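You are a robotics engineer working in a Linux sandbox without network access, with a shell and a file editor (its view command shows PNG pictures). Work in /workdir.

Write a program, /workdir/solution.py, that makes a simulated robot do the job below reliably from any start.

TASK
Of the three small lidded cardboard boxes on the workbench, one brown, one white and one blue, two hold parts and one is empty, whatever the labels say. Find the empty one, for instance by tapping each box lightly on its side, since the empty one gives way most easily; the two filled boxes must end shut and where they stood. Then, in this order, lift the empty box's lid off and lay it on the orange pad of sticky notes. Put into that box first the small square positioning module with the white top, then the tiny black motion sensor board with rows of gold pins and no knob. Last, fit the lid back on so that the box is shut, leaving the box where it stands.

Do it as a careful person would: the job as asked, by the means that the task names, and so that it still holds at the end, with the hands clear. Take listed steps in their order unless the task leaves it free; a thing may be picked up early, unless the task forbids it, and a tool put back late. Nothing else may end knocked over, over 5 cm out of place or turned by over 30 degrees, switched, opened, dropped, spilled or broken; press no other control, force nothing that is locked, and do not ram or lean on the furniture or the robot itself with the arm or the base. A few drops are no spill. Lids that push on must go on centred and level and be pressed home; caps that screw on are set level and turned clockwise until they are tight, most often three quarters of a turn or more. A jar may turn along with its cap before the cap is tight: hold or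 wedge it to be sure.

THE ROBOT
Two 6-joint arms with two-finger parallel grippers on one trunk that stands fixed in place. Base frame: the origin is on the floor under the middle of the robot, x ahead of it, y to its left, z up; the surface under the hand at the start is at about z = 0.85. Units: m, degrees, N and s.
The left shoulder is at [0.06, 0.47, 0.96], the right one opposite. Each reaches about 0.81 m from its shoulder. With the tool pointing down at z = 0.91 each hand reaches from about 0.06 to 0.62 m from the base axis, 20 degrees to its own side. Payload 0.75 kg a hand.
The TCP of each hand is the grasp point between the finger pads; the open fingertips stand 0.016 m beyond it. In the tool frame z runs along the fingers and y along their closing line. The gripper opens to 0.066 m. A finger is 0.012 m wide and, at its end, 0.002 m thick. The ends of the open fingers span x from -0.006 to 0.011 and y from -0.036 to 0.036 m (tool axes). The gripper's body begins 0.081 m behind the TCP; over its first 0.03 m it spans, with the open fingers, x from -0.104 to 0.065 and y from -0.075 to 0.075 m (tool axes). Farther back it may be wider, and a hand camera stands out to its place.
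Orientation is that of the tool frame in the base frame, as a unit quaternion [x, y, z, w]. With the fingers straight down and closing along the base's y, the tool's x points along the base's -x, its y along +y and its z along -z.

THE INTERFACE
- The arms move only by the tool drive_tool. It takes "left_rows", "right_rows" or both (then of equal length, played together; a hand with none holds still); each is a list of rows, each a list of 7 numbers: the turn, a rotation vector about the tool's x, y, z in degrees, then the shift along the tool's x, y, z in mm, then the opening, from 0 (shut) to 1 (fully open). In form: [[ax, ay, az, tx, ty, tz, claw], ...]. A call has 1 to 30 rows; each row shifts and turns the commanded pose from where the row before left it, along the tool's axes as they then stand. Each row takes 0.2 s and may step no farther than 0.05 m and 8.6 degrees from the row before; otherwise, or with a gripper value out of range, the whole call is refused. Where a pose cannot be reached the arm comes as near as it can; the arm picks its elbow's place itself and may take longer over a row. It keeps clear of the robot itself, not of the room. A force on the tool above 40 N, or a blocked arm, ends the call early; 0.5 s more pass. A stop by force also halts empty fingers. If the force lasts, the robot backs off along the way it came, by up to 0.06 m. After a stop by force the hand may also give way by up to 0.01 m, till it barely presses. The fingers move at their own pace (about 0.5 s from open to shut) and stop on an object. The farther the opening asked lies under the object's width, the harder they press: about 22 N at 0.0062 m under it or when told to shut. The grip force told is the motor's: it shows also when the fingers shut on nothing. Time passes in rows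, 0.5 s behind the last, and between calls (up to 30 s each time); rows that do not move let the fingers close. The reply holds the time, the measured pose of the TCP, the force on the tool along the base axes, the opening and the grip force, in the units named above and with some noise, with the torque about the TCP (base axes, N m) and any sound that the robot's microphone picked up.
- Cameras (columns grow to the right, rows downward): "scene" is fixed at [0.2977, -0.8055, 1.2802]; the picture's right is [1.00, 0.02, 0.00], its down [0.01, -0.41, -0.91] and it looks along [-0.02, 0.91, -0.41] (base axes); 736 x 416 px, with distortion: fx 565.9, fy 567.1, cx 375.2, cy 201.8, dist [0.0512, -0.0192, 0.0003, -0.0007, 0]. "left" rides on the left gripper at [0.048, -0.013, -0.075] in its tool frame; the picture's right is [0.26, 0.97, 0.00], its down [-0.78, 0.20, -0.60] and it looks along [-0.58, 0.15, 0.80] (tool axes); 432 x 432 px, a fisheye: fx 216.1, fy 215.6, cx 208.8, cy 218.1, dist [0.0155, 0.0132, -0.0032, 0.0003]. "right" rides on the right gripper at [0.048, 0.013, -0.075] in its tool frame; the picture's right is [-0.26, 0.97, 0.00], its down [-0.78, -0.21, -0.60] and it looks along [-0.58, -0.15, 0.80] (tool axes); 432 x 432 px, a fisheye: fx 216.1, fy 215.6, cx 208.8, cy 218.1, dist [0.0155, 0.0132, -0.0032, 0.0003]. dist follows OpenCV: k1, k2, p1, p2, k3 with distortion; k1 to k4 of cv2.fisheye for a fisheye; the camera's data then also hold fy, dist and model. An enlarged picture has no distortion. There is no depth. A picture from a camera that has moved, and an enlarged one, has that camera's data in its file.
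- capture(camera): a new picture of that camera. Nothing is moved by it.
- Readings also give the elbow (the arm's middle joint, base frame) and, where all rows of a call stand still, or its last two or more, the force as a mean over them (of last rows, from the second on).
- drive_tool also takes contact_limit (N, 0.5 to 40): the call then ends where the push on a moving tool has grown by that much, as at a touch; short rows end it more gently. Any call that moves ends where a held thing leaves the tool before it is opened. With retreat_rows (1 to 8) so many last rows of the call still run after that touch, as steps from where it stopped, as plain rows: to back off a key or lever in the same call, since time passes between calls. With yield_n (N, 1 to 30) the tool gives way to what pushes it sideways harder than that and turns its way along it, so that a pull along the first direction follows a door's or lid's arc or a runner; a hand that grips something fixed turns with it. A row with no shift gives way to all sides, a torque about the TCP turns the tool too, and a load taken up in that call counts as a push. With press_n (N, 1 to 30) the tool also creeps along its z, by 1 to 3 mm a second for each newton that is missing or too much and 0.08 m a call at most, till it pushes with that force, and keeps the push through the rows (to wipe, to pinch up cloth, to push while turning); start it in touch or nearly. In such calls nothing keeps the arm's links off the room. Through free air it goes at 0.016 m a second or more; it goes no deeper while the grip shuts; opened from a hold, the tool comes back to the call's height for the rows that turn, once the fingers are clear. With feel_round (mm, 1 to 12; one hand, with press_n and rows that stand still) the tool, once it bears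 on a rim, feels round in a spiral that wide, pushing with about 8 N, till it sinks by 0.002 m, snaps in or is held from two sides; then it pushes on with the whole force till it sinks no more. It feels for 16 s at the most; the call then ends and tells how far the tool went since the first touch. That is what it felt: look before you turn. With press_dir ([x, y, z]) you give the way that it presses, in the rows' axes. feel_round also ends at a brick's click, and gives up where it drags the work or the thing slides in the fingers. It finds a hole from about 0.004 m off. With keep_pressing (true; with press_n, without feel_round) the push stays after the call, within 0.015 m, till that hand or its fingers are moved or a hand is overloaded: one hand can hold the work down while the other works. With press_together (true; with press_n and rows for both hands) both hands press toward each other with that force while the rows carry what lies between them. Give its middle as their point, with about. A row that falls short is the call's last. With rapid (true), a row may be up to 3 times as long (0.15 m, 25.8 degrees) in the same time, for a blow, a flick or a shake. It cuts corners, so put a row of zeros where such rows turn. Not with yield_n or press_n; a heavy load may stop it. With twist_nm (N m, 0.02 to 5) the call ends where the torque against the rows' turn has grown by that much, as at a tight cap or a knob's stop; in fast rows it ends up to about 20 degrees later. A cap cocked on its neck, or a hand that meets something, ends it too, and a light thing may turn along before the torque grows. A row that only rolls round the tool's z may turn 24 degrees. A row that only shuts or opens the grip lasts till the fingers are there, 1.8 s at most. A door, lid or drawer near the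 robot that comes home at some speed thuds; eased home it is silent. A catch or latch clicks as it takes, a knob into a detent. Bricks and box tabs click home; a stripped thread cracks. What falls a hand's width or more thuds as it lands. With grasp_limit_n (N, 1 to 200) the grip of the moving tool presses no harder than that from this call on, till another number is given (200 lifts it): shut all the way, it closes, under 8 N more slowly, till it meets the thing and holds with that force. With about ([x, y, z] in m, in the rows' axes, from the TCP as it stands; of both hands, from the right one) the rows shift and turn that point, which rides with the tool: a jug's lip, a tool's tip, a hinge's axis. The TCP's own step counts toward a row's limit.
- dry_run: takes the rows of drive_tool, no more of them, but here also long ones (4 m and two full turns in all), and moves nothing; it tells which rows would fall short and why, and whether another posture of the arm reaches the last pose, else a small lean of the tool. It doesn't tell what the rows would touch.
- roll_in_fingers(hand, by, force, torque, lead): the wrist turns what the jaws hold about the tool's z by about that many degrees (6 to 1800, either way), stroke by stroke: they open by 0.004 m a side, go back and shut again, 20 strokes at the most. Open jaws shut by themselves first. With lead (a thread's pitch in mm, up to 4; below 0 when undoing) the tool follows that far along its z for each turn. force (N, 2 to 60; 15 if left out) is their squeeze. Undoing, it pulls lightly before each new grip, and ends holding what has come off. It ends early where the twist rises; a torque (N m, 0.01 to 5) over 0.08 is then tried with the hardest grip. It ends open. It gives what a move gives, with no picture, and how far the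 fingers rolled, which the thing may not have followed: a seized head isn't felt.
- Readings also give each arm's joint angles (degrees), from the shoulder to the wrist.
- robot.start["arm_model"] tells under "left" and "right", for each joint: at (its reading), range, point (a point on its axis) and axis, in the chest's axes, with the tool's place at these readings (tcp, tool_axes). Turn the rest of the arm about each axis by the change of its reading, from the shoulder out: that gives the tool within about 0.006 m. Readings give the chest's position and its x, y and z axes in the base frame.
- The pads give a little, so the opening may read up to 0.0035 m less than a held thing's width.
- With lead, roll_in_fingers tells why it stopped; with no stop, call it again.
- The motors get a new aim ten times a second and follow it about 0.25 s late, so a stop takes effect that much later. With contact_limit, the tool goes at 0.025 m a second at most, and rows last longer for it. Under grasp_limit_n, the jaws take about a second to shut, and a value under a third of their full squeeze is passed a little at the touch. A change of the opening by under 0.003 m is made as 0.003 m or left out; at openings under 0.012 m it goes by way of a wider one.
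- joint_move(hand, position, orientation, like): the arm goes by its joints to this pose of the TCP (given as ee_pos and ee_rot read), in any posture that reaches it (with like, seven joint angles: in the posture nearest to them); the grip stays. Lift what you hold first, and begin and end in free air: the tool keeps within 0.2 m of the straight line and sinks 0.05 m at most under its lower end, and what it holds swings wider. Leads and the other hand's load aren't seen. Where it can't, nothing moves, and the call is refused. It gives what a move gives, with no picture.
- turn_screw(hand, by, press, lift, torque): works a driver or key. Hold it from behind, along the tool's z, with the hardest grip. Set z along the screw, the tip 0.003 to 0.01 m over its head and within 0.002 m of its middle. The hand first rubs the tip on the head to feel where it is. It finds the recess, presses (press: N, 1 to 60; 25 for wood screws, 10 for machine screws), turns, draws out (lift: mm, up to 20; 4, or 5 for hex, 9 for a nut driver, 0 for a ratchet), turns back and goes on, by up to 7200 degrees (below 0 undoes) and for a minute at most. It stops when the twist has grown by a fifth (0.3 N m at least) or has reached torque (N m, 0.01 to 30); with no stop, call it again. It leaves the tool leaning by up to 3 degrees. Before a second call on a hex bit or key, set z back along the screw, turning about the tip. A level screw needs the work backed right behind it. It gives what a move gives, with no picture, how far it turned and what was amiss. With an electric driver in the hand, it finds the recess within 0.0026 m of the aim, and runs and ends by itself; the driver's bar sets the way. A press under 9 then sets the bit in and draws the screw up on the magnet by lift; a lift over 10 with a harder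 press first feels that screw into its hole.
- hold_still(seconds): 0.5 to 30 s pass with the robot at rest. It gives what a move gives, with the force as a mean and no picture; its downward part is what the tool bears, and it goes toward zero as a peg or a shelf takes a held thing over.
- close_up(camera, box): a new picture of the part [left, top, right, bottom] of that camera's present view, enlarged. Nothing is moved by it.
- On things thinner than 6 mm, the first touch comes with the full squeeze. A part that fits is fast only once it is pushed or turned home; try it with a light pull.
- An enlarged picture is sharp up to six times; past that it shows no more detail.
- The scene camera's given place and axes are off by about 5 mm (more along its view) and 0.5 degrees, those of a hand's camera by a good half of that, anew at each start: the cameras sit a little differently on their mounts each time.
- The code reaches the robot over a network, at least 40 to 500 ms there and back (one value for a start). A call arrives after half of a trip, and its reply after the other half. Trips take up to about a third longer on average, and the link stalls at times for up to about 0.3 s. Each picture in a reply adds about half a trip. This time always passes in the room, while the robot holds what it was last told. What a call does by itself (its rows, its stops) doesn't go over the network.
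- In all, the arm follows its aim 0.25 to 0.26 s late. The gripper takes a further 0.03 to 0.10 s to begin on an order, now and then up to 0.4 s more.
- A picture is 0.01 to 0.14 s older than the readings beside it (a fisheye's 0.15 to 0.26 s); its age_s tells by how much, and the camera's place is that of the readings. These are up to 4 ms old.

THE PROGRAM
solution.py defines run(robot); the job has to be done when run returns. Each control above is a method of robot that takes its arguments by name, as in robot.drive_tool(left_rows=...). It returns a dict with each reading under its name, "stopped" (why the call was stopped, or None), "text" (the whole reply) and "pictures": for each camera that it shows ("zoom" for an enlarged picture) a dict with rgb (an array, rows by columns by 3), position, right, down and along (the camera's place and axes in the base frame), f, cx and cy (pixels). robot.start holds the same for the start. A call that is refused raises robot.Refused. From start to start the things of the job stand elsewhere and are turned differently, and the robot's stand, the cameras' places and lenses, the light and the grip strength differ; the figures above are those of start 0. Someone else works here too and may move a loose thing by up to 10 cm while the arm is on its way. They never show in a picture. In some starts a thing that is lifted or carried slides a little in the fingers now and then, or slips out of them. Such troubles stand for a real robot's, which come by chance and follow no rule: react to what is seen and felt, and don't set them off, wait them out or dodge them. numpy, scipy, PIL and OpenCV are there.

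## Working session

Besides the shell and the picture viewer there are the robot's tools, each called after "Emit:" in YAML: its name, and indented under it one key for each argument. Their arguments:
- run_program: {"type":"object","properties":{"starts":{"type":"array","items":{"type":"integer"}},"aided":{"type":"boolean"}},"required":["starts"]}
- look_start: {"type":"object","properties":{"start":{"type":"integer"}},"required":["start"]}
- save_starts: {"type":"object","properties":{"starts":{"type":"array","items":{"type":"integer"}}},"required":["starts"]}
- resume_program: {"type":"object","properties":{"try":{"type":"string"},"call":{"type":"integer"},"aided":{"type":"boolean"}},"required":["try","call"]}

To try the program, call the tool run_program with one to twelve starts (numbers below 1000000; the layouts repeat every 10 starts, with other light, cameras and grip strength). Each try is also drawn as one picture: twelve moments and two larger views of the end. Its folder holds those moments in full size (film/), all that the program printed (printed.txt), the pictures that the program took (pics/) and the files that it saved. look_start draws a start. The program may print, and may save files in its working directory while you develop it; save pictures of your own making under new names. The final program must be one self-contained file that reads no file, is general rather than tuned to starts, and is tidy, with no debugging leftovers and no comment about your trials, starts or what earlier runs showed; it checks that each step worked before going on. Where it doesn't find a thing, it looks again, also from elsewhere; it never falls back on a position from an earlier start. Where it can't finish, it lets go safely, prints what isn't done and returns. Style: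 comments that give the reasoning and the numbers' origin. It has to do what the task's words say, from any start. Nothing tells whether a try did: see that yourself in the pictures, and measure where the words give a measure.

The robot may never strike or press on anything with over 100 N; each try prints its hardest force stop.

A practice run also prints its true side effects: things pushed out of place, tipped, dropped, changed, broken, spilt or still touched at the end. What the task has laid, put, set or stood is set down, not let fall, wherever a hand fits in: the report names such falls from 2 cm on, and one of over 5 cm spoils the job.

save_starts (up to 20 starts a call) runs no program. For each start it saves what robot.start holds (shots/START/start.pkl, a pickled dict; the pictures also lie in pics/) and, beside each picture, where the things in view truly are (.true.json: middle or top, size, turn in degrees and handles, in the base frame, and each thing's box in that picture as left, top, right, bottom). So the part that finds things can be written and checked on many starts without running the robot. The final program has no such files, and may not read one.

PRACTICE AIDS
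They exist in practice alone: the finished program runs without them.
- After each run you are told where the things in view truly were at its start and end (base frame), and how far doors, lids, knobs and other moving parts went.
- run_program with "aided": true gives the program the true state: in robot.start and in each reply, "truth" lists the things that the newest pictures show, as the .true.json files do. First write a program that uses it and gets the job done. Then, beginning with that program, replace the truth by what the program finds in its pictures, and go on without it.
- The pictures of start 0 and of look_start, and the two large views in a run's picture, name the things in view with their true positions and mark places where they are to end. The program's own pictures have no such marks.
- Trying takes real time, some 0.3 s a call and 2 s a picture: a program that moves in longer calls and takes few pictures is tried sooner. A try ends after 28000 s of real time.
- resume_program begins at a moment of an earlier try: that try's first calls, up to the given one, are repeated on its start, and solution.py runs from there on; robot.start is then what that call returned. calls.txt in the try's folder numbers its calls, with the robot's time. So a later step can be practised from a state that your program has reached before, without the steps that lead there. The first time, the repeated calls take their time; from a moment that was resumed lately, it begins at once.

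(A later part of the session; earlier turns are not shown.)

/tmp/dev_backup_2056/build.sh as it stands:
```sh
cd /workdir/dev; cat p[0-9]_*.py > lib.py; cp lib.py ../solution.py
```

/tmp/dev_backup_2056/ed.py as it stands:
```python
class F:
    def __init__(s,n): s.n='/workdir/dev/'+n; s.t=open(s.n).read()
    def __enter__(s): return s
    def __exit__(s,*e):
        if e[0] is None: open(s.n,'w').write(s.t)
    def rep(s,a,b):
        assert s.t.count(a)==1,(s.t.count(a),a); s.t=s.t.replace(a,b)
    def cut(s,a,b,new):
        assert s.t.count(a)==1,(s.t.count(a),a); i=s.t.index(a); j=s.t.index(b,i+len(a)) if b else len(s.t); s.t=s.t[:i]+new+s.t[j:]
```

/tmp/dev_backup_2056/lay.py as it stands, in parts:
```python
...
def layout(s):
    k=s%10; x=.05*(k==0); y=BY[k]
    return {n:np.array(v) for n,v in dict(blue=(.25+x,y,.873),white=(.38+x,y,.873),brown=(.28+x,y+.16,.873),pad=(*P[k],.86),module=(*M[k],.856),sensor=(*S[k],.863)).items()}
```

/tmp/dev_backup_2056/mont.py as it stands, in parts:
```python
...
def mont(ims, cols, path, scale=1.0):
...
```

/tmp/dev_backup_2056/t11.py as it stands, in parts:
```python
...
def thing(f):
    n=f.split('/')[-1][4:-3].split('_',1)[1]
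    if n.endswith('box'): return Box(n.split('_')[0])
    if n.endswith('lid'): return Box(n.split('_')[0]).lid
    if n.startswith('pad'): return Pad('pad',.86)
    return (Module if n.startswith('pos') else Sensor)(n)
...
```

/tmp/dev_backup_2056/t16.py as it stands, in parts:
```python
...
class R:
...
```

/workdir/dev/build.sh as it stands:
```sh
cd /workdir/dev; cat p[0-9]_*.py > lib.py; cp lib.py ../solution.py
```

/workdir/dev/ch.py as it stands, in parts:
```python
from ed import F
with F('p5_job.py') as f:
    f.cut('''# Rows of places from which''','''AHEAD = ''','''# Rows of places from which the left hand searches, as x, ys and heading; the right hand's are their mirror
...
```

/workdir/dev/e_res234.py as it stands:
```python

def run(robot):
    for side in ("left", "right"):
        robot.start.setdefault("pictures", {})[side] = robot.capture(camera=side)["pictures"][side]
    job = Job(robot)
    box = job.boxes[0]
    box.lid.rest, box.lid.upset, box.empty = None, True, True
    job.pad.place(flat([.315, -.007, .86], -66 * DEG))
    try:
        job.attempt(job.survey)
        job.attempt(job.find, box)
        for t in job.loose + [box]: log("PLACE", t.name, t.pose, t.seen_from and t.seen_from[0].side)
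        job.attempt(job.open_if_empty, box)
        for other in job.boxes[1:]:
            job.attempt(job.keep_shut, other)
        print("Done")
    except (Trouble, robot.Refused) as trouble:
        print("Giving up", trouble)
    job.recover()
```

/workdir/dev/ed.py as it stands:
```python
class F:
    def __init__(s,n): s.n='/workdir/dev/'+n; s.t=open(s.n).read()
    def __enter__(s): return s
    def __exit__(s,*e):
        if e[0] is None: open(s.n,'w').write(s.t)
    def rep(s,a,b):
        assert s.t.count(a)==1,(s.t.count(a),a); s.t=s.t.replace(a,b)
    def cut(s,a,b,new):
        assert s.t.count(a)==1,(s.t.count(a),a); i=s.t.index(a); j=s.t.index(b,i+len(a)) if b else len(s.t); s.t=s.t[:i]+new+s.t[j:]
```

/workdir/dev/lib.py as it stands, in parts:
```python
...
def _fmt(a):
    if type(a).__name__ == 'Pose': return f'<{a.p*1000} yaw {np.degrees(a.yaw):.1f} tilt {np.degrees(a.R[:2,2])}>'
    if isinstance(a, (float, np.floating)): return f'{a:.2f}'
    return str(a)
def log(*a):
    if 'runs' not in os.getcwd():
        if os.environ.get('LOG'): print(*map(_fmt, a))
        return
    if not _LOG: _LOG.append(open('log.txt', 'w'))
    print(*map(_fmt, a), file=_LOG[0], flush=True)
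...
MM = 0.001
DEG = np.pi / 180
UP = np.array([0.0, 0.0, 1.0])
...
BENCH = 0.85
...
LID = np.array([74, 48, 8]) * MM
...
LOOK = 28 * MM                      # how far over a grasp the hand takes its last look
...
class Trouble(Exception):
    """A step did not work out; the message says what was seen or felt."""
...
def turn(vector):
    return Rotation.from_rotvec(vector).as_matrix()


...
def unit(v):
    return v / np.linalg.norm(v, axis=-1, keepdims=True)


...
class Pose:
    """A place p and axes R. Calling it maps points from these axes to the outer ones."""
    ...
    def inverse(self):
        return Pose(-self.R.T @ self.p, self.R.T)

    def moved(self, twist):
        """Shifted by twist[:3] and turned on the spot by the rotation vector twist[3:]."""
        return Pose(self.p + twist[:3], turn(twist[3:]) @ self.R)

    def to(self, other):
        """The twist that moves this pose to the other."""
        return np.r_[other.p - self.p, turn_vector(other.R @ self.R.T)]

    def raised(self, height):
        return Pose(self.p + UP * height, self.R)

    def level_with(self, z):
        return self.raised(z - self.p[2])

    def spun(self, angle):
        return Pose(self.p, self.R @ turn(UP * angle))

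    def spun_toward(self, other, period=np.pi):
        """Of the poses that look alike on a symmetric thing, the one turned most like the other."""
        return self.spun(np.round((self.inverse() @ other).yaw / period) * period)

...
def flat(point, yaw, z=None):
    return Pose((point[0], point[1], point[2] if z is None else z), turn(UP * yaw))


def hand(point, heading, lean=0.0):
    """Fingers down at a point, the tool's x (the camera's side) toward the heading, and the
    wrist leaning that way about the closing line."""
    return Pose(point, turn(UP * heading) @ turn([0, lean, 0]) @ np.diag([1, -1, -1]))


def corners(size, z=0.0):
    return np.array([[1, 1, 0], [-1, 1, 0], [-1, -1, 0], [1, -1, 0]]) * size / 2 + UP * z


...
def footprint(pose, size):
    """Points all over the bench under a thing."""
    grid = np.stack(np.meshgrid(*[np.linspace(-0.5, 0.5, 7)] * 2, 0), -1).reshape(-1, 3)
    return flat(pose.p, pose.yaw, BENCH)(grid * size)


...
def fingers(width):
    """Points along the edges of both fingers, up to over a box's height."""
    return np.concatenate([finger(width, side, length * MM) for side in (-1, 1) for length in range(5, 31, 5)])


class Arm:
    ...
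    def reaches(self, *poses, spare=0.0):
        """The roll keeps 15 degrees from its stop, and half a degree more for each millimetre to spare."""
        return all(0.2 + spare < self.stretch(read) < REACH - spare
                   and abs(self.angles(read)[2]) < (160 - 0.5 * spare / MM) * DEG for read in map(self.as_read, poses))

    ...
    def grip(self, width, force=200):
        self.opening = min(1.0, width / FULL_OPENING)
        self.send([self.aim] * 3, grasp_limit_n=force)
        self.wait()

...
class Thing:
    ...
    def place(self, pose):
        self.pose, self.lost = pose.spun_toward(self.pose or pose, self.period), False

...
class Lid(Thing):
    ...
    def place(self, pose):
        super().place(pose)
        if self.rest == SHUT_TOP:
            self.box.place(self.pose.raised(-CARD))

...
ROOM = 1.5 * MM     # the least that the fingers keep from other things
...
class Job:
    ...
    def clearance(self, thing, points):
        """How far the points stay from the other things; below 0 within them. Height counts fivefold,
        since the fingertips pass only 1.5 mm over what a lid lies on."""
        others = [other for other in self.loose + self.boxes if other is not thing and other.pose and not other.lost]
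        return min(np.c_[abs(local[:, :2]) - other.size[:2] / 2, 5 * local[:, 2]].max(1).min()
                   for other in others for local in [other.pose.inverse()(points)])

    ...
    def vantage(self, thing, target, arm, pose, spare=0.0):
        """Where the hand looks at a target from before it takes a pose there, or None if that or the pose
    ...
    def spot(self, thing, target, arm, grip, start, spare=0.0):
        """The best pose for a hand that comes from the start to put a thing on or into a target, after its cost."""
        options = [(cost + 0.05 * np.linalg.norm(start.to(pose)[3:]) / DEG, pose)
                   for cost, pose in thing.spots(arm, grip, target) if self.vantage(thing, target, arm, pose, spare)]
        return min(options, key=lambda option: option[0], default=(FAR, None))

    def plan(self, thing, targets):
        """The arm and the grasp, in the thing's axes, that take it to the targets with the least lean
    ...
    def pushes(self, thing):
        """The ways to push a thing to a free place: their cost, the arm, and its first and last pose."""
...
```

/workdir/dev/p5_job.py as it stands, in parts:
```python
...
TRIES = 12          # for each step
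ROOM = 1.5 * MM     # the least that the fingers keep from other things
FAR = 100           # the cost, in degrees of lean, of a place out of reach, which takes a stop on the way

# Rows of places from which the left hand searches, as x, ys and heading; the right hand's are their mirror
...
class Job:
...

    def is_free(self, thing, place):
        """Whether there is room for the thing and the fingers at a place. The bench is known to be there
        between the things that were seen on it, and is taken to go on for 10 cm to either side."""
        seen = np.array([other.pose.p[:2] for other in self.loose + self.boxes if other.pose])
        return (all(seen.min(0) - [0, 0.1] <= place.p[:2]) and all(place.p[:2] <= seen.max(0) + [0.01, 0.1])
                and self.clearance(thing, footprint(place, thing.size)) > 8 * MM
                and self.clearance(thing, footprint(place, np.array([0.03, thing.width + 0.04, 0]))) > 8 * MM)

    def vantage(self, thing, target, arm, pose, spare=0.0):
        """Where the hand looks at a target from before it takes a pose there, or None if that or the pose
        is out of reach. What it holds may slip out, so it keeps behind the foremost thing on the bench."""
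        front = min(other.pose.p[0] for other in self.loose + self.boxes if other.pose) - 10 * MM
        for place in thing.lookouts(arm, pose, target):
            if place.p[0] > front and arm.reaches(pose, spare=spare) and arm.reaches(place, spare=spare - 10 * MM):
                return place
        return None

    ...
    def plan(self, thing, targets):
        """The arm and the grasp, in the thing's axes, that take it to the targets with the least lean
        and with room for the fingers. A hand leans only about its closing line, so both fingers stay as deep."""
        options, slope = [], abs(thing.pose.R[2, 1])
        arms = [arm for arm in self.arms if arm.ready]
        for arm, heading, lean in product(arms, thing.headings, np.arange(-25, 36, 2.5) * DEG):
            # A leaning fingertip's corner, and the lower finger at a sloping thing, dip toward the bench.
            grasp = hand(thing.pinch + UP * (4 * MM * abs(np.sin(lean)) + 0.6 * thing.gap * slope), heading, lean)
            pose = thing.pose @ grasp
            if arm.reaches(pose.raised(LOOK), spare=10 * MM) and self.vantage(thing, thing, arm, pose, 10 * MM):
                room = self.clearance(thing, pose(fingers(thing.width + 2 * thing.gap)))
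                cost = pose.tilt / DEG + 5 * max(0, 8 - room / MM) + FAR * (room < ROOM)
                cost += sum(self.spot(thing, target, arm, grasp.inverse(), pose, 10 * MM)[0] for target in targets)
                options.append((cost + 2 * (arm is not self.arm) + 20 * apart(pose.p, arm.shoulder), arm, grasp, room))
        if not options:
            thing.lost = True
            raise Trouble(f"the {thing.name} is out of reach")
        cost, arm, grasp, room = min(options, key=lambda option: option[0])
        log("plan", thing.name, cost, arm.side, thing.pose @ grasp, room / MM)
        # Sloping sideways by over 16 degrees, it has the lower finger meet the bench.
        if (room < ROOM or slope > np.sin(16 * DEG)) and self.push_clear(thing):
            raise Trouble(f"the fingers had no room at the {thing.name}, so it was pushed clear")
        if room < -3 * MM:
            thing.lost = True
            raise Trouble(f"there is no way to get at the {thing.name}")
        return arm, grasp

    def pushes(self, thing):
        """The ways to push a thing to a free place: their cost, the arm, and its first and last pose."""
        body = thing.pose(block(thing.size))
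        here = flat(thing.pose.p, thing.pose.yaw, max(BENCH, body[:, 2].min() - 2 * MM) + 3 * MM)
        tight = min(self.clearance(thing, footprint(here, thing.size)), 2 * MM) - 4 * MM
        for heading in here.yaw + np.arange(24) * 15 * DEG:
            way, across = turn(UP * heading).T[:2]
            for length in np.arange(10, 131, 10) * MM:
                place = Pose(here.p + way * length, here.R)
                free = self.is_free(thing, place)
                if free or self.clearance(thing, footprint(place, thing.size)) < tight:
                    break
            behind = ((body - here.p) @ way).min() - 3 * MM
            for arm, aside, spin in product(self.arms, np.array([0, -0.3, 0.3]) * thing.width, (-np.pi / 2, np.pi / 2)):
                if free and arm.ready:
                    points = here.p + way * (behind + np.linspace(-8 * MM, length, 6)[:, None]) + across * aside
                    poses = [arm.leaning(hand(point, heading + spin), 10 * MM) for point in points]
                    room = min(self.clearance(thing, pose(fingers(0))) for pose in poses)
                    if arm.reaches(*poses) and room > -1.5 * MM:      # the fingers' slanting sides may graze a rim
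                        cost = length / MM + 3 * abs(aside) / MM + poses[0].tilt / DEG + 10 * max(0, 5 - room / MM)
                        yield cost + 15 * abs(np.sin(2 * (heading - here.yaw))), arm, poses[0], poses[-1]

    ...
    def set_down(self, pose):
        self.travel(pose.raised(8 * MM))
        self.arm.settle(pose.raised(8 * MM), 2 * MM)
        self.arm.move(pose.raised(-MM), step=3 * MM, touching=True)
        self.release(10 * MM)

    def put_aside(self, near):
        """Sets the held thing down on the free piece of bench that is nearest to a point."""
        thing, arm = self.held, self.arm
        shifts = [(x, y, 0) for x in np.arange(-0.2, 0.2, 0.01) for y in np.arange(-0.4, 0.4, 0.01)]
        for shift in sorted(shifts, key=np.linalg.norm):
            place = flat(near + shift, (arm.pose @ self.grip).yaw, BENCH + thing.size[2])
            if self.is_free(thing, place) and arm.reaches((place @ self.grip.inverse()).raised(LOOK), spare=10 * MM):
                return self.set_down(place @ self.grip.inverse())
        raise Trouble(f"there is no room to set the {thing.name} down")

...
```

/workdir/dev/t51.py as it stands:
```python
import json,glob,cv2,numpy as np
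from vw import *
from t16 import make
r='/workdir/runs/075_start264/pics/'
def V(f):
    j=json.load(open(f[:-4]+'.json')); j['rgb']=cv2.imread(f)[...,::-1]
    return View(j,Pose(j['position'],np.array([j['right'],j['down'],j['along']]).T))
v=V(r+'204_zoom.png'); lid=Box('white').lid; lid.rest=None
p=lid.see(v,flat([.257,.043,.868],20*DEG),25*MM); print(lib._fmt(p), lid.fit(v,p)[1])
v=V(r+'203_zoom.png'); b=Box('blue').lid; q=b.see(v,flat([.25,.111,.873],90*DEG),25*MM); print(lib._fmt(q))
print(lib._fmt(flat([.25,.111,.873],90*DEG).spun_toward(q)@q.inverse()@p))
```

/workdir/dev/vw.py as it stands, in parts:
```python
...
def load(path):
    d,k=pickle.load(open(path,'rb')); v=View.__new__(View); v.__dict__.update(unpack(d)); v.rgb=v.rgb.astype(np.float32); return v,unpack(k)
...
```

```bash
cd /workdir/dev; nproc; cat > t52.py <<'E'
# offline Monte Carlo: lid falls somewhere on its way; can the planner get it back?
import os; os.environ['OMP_NUM_THREADS']=os.environ['OPENBLAS_NUM_THREADS']='1'
from lib import *; import lib; from lay import layout; import pickle,time,sys,collections
from scipy.optimize import linprog
from multiprocessing import Pool
from t16 import R
PY={0:122,1:144,2:141,3:-22,4:-66,5:-21,6:-172,7:-9,8:-40,9:-57}
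def make(n):
    j=Job(R(n)); L=layout(n)
    for a in j.arms: a.ready=True
    for b in j.boxes: b.lid.place(flat(L[b.name.split()[0]],np.pi/2))
    j.pad.place(flat(L['pad'],PY[n%10]*DEG))
    for p,k in zip(j.parts,('module','sensor')): p.place(flat(L[k],n*1.1))
    return j
def rest(j,lid,p,yaw):
    for it in range(30):
        g=np.stack(np.meshgrid(np.linspace(-.5,.5,38),np.linspace(-.5,.5,25),0),-1).reshape(-1,3)*LID
        base=flat(p,yaw,BENCH); w=base(g); h=np.zeros(len(g))
        for o in j.loose+j.boxes:
            if o is lid or o.lost: continue
            l=o.pose.inverse()(w); h=np.maximum(h,(abs(l[:,:2])<o.size[:2]/2).all(1)*(o.pose.p[2]-BENCH))
        a,b,c=linprog([0,0,1],A_ub=-np.c_[g[:,:2]+[1e-4,2e-4],np.ones(len(g))],b_ub=-h,bounds=[(None,None)]*3).x
        if np.hypot(a,b)<np.tan(31*DEG): break
        p=p-base.R@unit(np.array([a,b,0]))*2*MM
    n=unit(np.array([-a,-b,1])); s=np.cross(UP,n); Rm=turn(s/np.sinc(np.arcsin(np.linalg.norm(s))/np.pi))
    return base.raised(c)@Pose(R=Rm)@Pose(UP*LID[2])
def case(k):
    rng=np.random.default_rng(k); j=make(k%10); box=j.boxes[0]; lid=box.lid; back=k//10%2
    box.empty=True; tg=box if back else j.pad
    if back:
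        for p in j.parts: p.lost=True
        lid.rest=None; lid.place(j.pad.pose.raised(LID[2]).spun(np.pi/2*(k//20%2)))
    arm,grasp=j.plan(lid,[tg]); grip=grasp.inverse(); h=lid.pose@grasp; way=[h]
    for t in ([box] if back else [box,j.pad]):
        pose=j.spot(lid,t,arm,grip,way[-1])[1]
        if pose is None: continue
        way.append(j.vantage(lid,t,arm,pose))
    if pose is not None: way.append(pose)
    if len(way)<2: way.append(h)
    i=rng.integers(len(way)-1); u=rng.uniform(); q=way[i].moved(u*way[i].to(way[i+1]))@grip
    lid.rest=None; lid.pose=rest(j,lid,q.p+rng.normal(size=3)*[.007,.007,0],q.yaw+rng.normal()*12*DEG); j.arm=arm
    return j,lid,tg
def solve(j,lid,tg):
    out=[]
    def pc(t):
        _,arm,first,last=min(j.pushes(t),key=lambda p:p[0],default=(None,)*4)
        if arm is None: return False
        t.pose=rest(j,t,t.pose.p+(last.p-first.p)-3*MM*unit(last.p-first.p),t.pose.yaw); out.append('push'); return True
    j.push_clear=pc
    for _ in range(5):
        try:
            arm,grasp=j.plan(lid,[tg]); room=j.clearance(lid,(lid.pose@grasp)(fingers(lid.width+2*lid.gap)))
            return out+['grasp'+(' tight' if room<ROOM else '')+(' steep' if abs(lid.pose.R[2,1])>np.sin(16*DEG) else '')]
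        except Trouble as e:
            if 'pushed' not in str(e): return out+['NO WAY' if 'way' in str(e) else 'REACH']
    return out+['LOOP']
def one(k):
    j,lid,tg=case(k); p=lid.pose; t0=time.time(); r=solve(j,lid,tg); return k,' '.join(r),lib._fmt(p),time.time()-t0
if __name__=='__main__':
    with Pool(os.cpu_count()) as P: res=P.map(one,range(int(sys.argv[1])),4)
    pickle.dump(res,open('t52.pk','wb'))
    for c in collections.Counter(r[1] for r in res).most_common(): print(c)
    print('max t',max(r[3] for r in res))
E
time python3 t52.py 400
```

```text
2
('grasp', 258)
('push grasp', 127)
('grasp steep', 7)
('NO WAY', 4)
('grasp tight', 3)
('REACH', 1)
max t 0.8503851890563965
real	0m37.020s
user	1m12.332s
sys	0m0.221s
```

```bash
cd /workdir/dev; time python3 t52.py 1500; cat > t53.py <<'E'
from t52 import *; import cv2; from mont import mont
res=pickle.load(open('t52.pk','rb')); ims=[]
for k,r,p,t in res:
    if r in('grasp','push grasp','push push grasp'): continue
    j,lid,tg=case(k); S=220; i=np.full((S,S,3),255,np.uint8); c=lid.pose.p
    uv=lambda w:(np.c_[S/2-(w[:,1]-c[1])*750,S/2-(w[:,0]-c[0])*750]).astype(np.int32)
    e=.25 if k%10==0 else .2; cv2.polylines(i,[uv(np.array([[e,-1],[e,1]]))],False,(0,0,0))
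    for o in j.loose+j.boxes:
        if not o.lost: cv2.polylines(i,[uv(o.pose(corners(o.size)))],True,(0,0,255) if o is lid else (0,140,255) if o is j.pad else (120,60,0),1,cv2.LINE_AA)
    cv2.circle(i,tuple(uv(min(lid.pose(corners(LID)),key=lambda w:w[2])[None])[0].tolist()),3,(0,0,255),-1)
    cv2.putText(i,f'{k} {r} {lid.pose.tilt/DEG:.0f}',(3,14),0,.45,(0,0,0),1); ims.append(i)
print(len(ims)); mont(ims[:42],7,'m1.png')
E
python3 t53.py
```

```text
('grasp', 955)
('push grasp', 500)
('grasp steep', 25)
('NO WAY', 9)
('grasp tight', 7)
('REACH', 4)
max t 0.897564172744751
45
real	2m23.395s
user	4m42.836s
sys	0m0.587s
```

View /workdir/dev/m1.png

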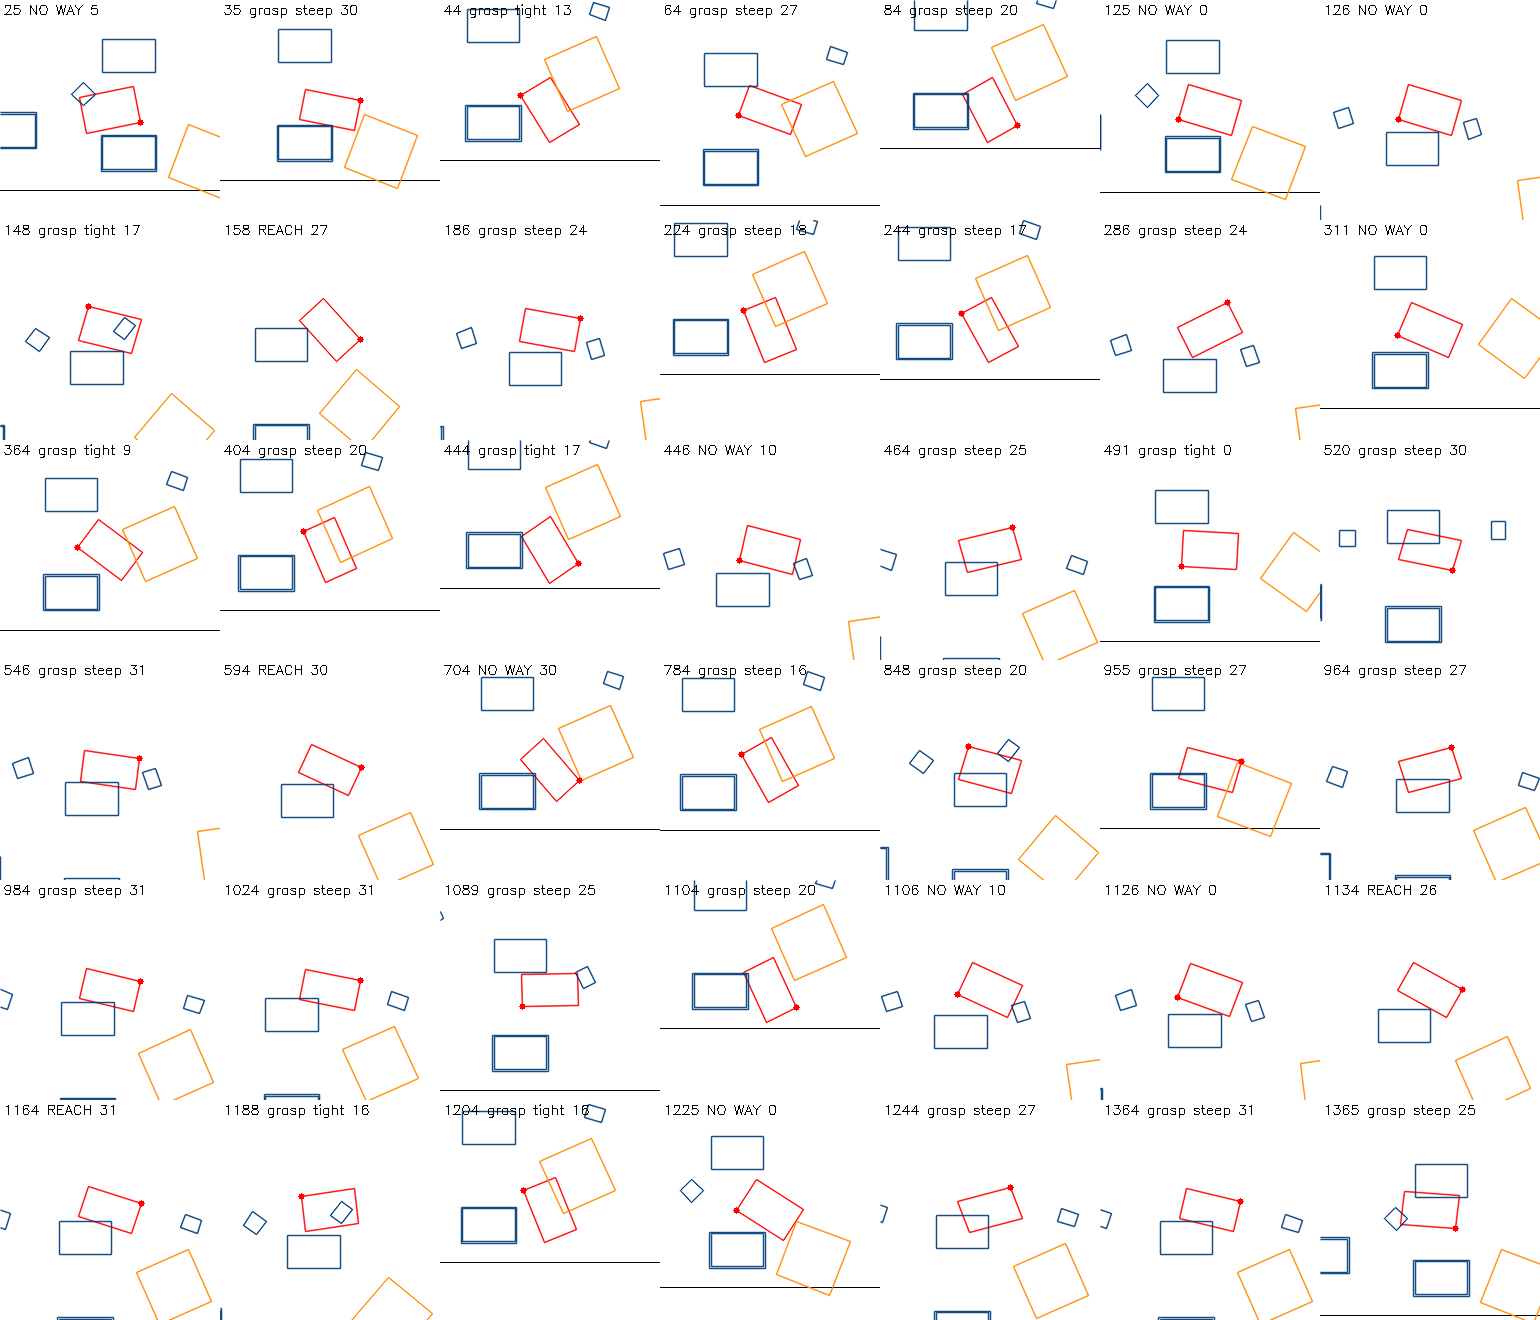

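```bash
cd /workdir/dev; cp p5_job.py p5_job.075
python3 - <<'E'
from ed import F
with F('p5_job.py') as f:
    f.rep('''ROOM = 1.5 * MM     # the least that the fingers keep from other things
''','''ROOM = 1.5 * MM     # the least that the fingers keep from other things
AMPLE = 8 * MM      # and what they keep where they can, as the arm's aim is some millimetres off
''')
    f.cut('''    def is_free(self, thing, place):''','''    def vantage(''','''    def room_at(self, thing, place):
        """The room, at most ample, that the thing and the fingers have at a place. The bench is known to be
        there from the foremost box to the hindmost thing, and is taken to go on for 10 cm to either side.
        Beyond that the room dwindles to nothing in 24 mm, which is as far as a box reaches from its middle."""
        seen = np.array([other.pose.p[:2] for other in self.loose + self.boxes if other.pose])
        low = min(box.pose.p[0] for box in self.boxes if box.pose), seen[:, 1].min() - 0.1
        beyond = max(0, *(low - place.p[:2]), *(place.p[:2] - seen.max(0) - [0.01, 0.1]))
        areas = thing.size, np.array([0.03, thing.width + 0.04, 0])
        return min(AMPLE - beyond / 3, *(self.clearance(thing, footprint(place, area)) for area in areas))

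''')
    f.rep('''cost = pose.tilt / DEG + 5 * max(0, 8 - room / MM) + FAR * (room < ROOM)''','''cost = pose.tilt / DEG + 5 * max(0, AMPLE - room) / MM + FAR * (room < ROOM)''')
    f.rep('''        if not options:
            thing.lost = True
            raise Trouble(f"the {thing.name} is out of reach")
        cost, arm, grasp, room = min(options, key=lambda option: option[0])
        log("plan", thing.name, cost, arm.side, thing.pose @ grasp, room / MM)
''','''        cost, arm, grasp, room = min(options, key=lambda option: option[0], default=(FAR, None, None, ROOM))
        log("plan", thing.name, cost, arm and arm.side, arm and thing.pose @ grasp, room / MM)
''')
    f.rep('''        if room < -3 * MM:
''','''        if arm is None or room < -3 * MM:
''')
    f.rep('''"""The ways to push a thing to a free place: their cost, the arm, and its first and last pose."""''','''"""The ways to push a thing to a place with room: their cost, the arm, and its first and last pose."""''')
    f.cut('''            for length in np.arange(10, 131, 10) * MM:
''','''            behind = ''','''            gained, length = 0, None
            for distance in np.arange(10, 131, 5) * MM:
                place = Pose(here.p + way * distance, here.R)
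                if gained == AMPLE or self.clearance(thing, footprint(place, thing.size)) < tight:
                    break
                if self.room_at(thing, place) > gained:
                    gained, length = self.room_at(thing, place), distance
''')
    f.rep('''                if free and arm.ready:''','''                if length and arm.ready:''')
    f.rep('''                        yield cost + 15 * abs(np.sin(2 * (heading - here.yaw))), arm, poses[0], poses[-1]''',
'''                        cost += 15 * abs(np.sin(2 * (heading - here.yaw))) + 50 * (AMPLE - gained) / MM
                        yield cost, arm, poses[0], poses[-1]''')
    f.rep('''            if self.is_free(thing, place) and arm.reaches((place @ self.grip.inverse()).raised(LOOK), spare=10 * MM):
                return self.set_down(place @ self.grip.inverse())''','''            pose = place @ self.grip.inverse()
            if self.room_at(thing, place) == AMPLE and arm.reaches(pose.raised(LOOK), spare=10 * MM):
                return self.set_down(pose)''')
E
cat p[0-9]_*.py > lib.py; cat >> t51.py <<'E'
from t52 import make, solve
j=make(4); lid=j.boxes[0].lid; j.boxes[0].empty=True; lid.rest=None; lid.pose=flat([.25,.111,.873],90*DEG).spun_toward(q)@q.inverse()@p
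print(solve(j,lid,j.pad), lib._fmt(lid.pose))
E
python3 t51.py; time python3 t52.py 1500; python3 t53.py
```

```text
<[247.6  32.3 882.1] yaw 22.6 tilt [ 11.8 -23.7]> 0.9945631188518845
<[237.6 101.7 884.9] yaw 92.2 tilt [1.5 2.1]>
<[257.6  41.3 867.9] yaw 20.5 tilt [  9.5 -25.9]>
['NO WAY'] <[257.6  41.3 867.9] yaw 20.5 tilt [  9.5 -25.9]>
('grasp', 955)
('push grasp', 540)
('grasp steep', 3)
('grasp tight', 1)
('NO WAY', 1)
max t 1.3750495910644531
5
real	3m35.626s
user	7m5.741s
sys	0m0.632s
```

```bash
cd /workdir/dev; python3 - <<'E'
from ed import F
with F('p5_job.py') as f:
    f.rep('''        areas = thing.size, np.array([0.03, thing.width + 0.04, 0])
        return min(AMPLE - beyond / 3, *(self.clearance(thing, footprint(place, area)) for area in areas))
''','''        grasps = (place.level_with(BENCH + thing.size[2]) @ hand(thing.pinch, heading) for heading in thing.headings)
        return min(AMPLE - beyond / 3, self.clearance(thing, footprint(place, thing.size)),
                   max(self.clearance(thing, grasp(fingers(thing.width + 2 * thing.gap))) for grasp in grasps))
''')
E
cat p[0-9]_*.py > lib.py; cat > t54.py <<'E'
from t52 import *
rng=np.random.default_rng(0); C=collections.Counter()
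for k in range(40):
    j=make(4); lid=j.boxes[0].lid; j.boxes[0].empty=True; lid.rest=None
    n=unit(np.array([9.5*DEG,-25.9*DEG,0.876])); s=np.cross(UP,n)
    P=Pose([.2576,.0413,.8679],turn(s/np.sinc(np.arcsin(np.linalg.norm(s))/np.pi))@turn(UP*20.5*DEG))
    lid.pose=P.moved(np.r_[rng.normal(size=2)*3*MM,0,0,0,rng.normal()*2*DEG]*(k>0))
    j.pad.pose=j.pad.pose.moved(np.r_[rng.normal(size=2)*3*MM,0,0,0,rng.normal()*2*DEG]*(k>0))
    r=solve(j,lid,j.pad); C[' '.join(r)]+=1
    if k<8: print(r,lib._fmt(lid.pose))
print(C)
E
python3 t54.py
```

```text
['push', 'grasp'] <[224.8  29.1 858. ] yaw 20.5 tilt [0. 0.]>
['push', 'grasp'] <[223.7  31.1 858. ] yaw 19.0 tilt [0. 0.]>
['push', 'grasp'] <[222.1  31.4 858. ] yaw 18.0 tilt [0. 0.]>
['push', 'grasp'] <[230.2  24.3 858. ] yaw 20.2 tilt [0. 0.]>
['push', 'grasp'] <[222.5  28.6 858. ] yaw 19.0 tilt [0. 0.]>
['push', 'grasp'] <[226.4  30.3 858. ] yaw 20.1 tilt [0. 0.]>
['push', 'grasp'] <[231.7  22.8 858. ] yaw 22.0 tilt [0. 0.]>
['push', 'grasp'] <[224.3  29.3 858. ] yaw 21.0 tilt [0. 0.]>
Counter({'push grasp': 38, 'NO WAY': 2})
```

```bash
cd /workdir/dev; sh build.sh; cat lib.py e_res234.py > ../solution.py; (timeout 500 python3 t52.py 1500 > t52.out 2>&1 &)
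```

```text
(no output)
```

Emit:
resume_program:
  try: "075_start264"
  call: 93

```text
start 264: the program ran to its end; ended at 808 s after 294 calls; force stops 0; side effects: none; picture: runs/076_start264/film.png
truly, at the start (base frame, m): 
truly, at the end (base frame, m): box lid middle [0.314, -0.007, 0.864], turned -155.0 degrees; sticky notes middle [0.315, -0.007, 0.855], turned -66.0 degrees; positioning module middle [0.406, 0.225, 0.853], turned 170.0 degrees; parts box middle [0.38, 0.111, 0.861], turned -90.0 degrees; motion sensor board middle [0.399, -0.03, 0.856], turned -120.0 degrees; box lid middle [0.28, 0.271, 0.869], turned -90.0 degrees; parts box middle [0.28, 0.271, 0.861], turned -90.0 degrees; probe lead middle [0.542, 0.424, 0.857]; brass tip cleaner middle [0.56, -0.61, 0.863], turned -90.0 degrees; soldering iron middle [0.629, -0.525, 0.891], turned 0.0 degrees; box lid middle [0.25, 0.111, 0.869], turned -90.0 degrees; parts box middle [0.25, 0.111, 0.861], turned -90.0 degrees; solder wire middle [0.538, -0.702, 0.876]; header board middle [0.63, -0.395, 0.858], turned -90.0 degrees; iron cord middle [0.551, -0.682, 0.857]; solder spool middle [0.57, -0.705, 0.888], turned to -0.0 degrees (shut 0.0, open 360.0)
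truly, parts that move: encoder knob turns from 0 (shut) to 360 (open) degrees: 0 at the start, 0 to 0 on the way, 0 at the end; solder spool turns from 0 (shut) to 360 (open) degrees: -0 at the start, -0 to -0 on the way, -0 at the end; meter dial turns from -60 (shut) to 60 (open) degrees: -60 at the start, -60 to -60 on the way, -60 at the end; servo tester switch turns from -12 (shut) to 12 (open) degrees: -12 at the start, -12 to -12 on the way, -12 at the end; servo tester dial turns from -90 (shut) to 90 (open) degrees: 0 at the start, 0 to 0 on the way, 0 at the end
Trouble: the fingers had no room at the white lid, so it was pushed clear.
Done
```

```bash
cd /workdir/dev; cat t52.out; grep -E "^push|^plan|^check|^gripped|^TROUBLE" ../runs/076_start264/log.txt | cut -c1-200; cat e_drop.py
```

```text
('grasp', 955)
('push grasp', 542)
('grasp steep', 2)
('push push grasp', 1)
max t 2.39955472946167
plan white lid 73.05 right <[255.8  44.5 868.6] yaw -166.9 tilt [ 3.4 28.9]> 2.37
push white lid left <[300.3  72.9 853.9] yaw 124.0 tilt [0. 0.]> <[268.8  51.6 853.9] yaw 124.0 tilt [0. 0.]>
TROUBLE the fingers had no room at the white lid, so it was pushed clear
plan white lid 48.87 left <[229.7  32.4 856.3] yaw -161.6 tilt [12.   4.6]> 2.77
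gripped white lid 47.70 <[-1.9  0.6 -3.7] yaw -180.0 tilt [-12.4  -0.3]>
check white lid <[-0.2 -0.5  1.6] yaw 0.0 tilt [ 0.2 -0.1]> 1.77
check blue lid <[-0.3 -0.2 -0.2] yaw 0.0 tilt [-0.3  0. ]> 0.43
check brown lid <[-0.3  0.2 -0.3] yaw -0.0 tilt [0. 0.]> 0.34

RNG = np.random.default_rng(int(os.getcwd().split('start')[-1]) + 1000 * int(os.getcwd().split('/')[-1][:3]))
S = dict(count=None, budget=0)
_take, _send = Job.take, Arm.send
def take(self, thing, *targets):
    _take(self, thing, *targets)
    S['count'] = int(RNG.integers(0, 26)) if S['budget'] else None
def send(self, aims, **options):
    job = S['job']
    if S['count'] is None or not job.held or options:
        return _send(self, aims, **options)
    if len(aims) <= S['count'] or len(aims) > 27:
        S['count'] = max(0, S['count'] - len(aims))
        return _send(self, aims, **options)
    n, S['count'] = S['count'], None
    S['budget'] -= 1
    rows = []
    for k, aim in enumerate((aims + aims[-1:] * 3)[:n + 3]):
        step = self.aim.inverse() @ aim
        rows.append(np.r_[turn_vector(step.R) / DEG, step.p / MM, 0 if k < n else min(1, (self.width + 6 * MM) / FULL_OPENING)].tolist())
        self.aim = aim
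    self.take(self.robot.drive_tool(**{self.side + "_rows": rows}))
    if self.reply["stopped"]: self.aim = self.read
    log("DROP", job.held.name, self.pose)
    keep("dropped", self.close_view(flat(self.pose.p, 0, BENCH)(corners(np.array([.12, .12, 0]))), 0))
    self.move(self.pose.raised(8 * MM))
    raise Trouble("test drop")
Job.take, Arm.send = take, send

def run(robot):
    job = S['job'] = Job(robot)
    job.attempt(job.survey)
    box = job.boxes[0]
    for step, things in ((job.open_if_empty, (box,)), (job.put_in, (job.parts[0], box)), (job.put_in, (job.parts[1], box)), (job.shut, (box,))):
        S['budget'], missing = 2, 0
        for count in range(10):
            try:
                log("STEP", step.__name__, *[thing.name for thing in things], job.arm.reply["clock"])
                if count: job.recover()
                step(*things)
                break
            except Trouble as trouble:
                log("TROUBLE", trouble)
                missing += 'not found' in str(trouble) or 'no way' in str(trouble) or 'reach' in str(trouble)
                if missing: 
                    print("FAILED", step.__name__, things[0].name, trouble); job.recover(); break
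        else:
            print("FAILED after 10", step.__name__, things[0].name); job.recover()
    job.recover()
```

```bash
cd /workdir/dev; cat lib.py e_drop.py > ../solution.py
```

```text
(no output)
```

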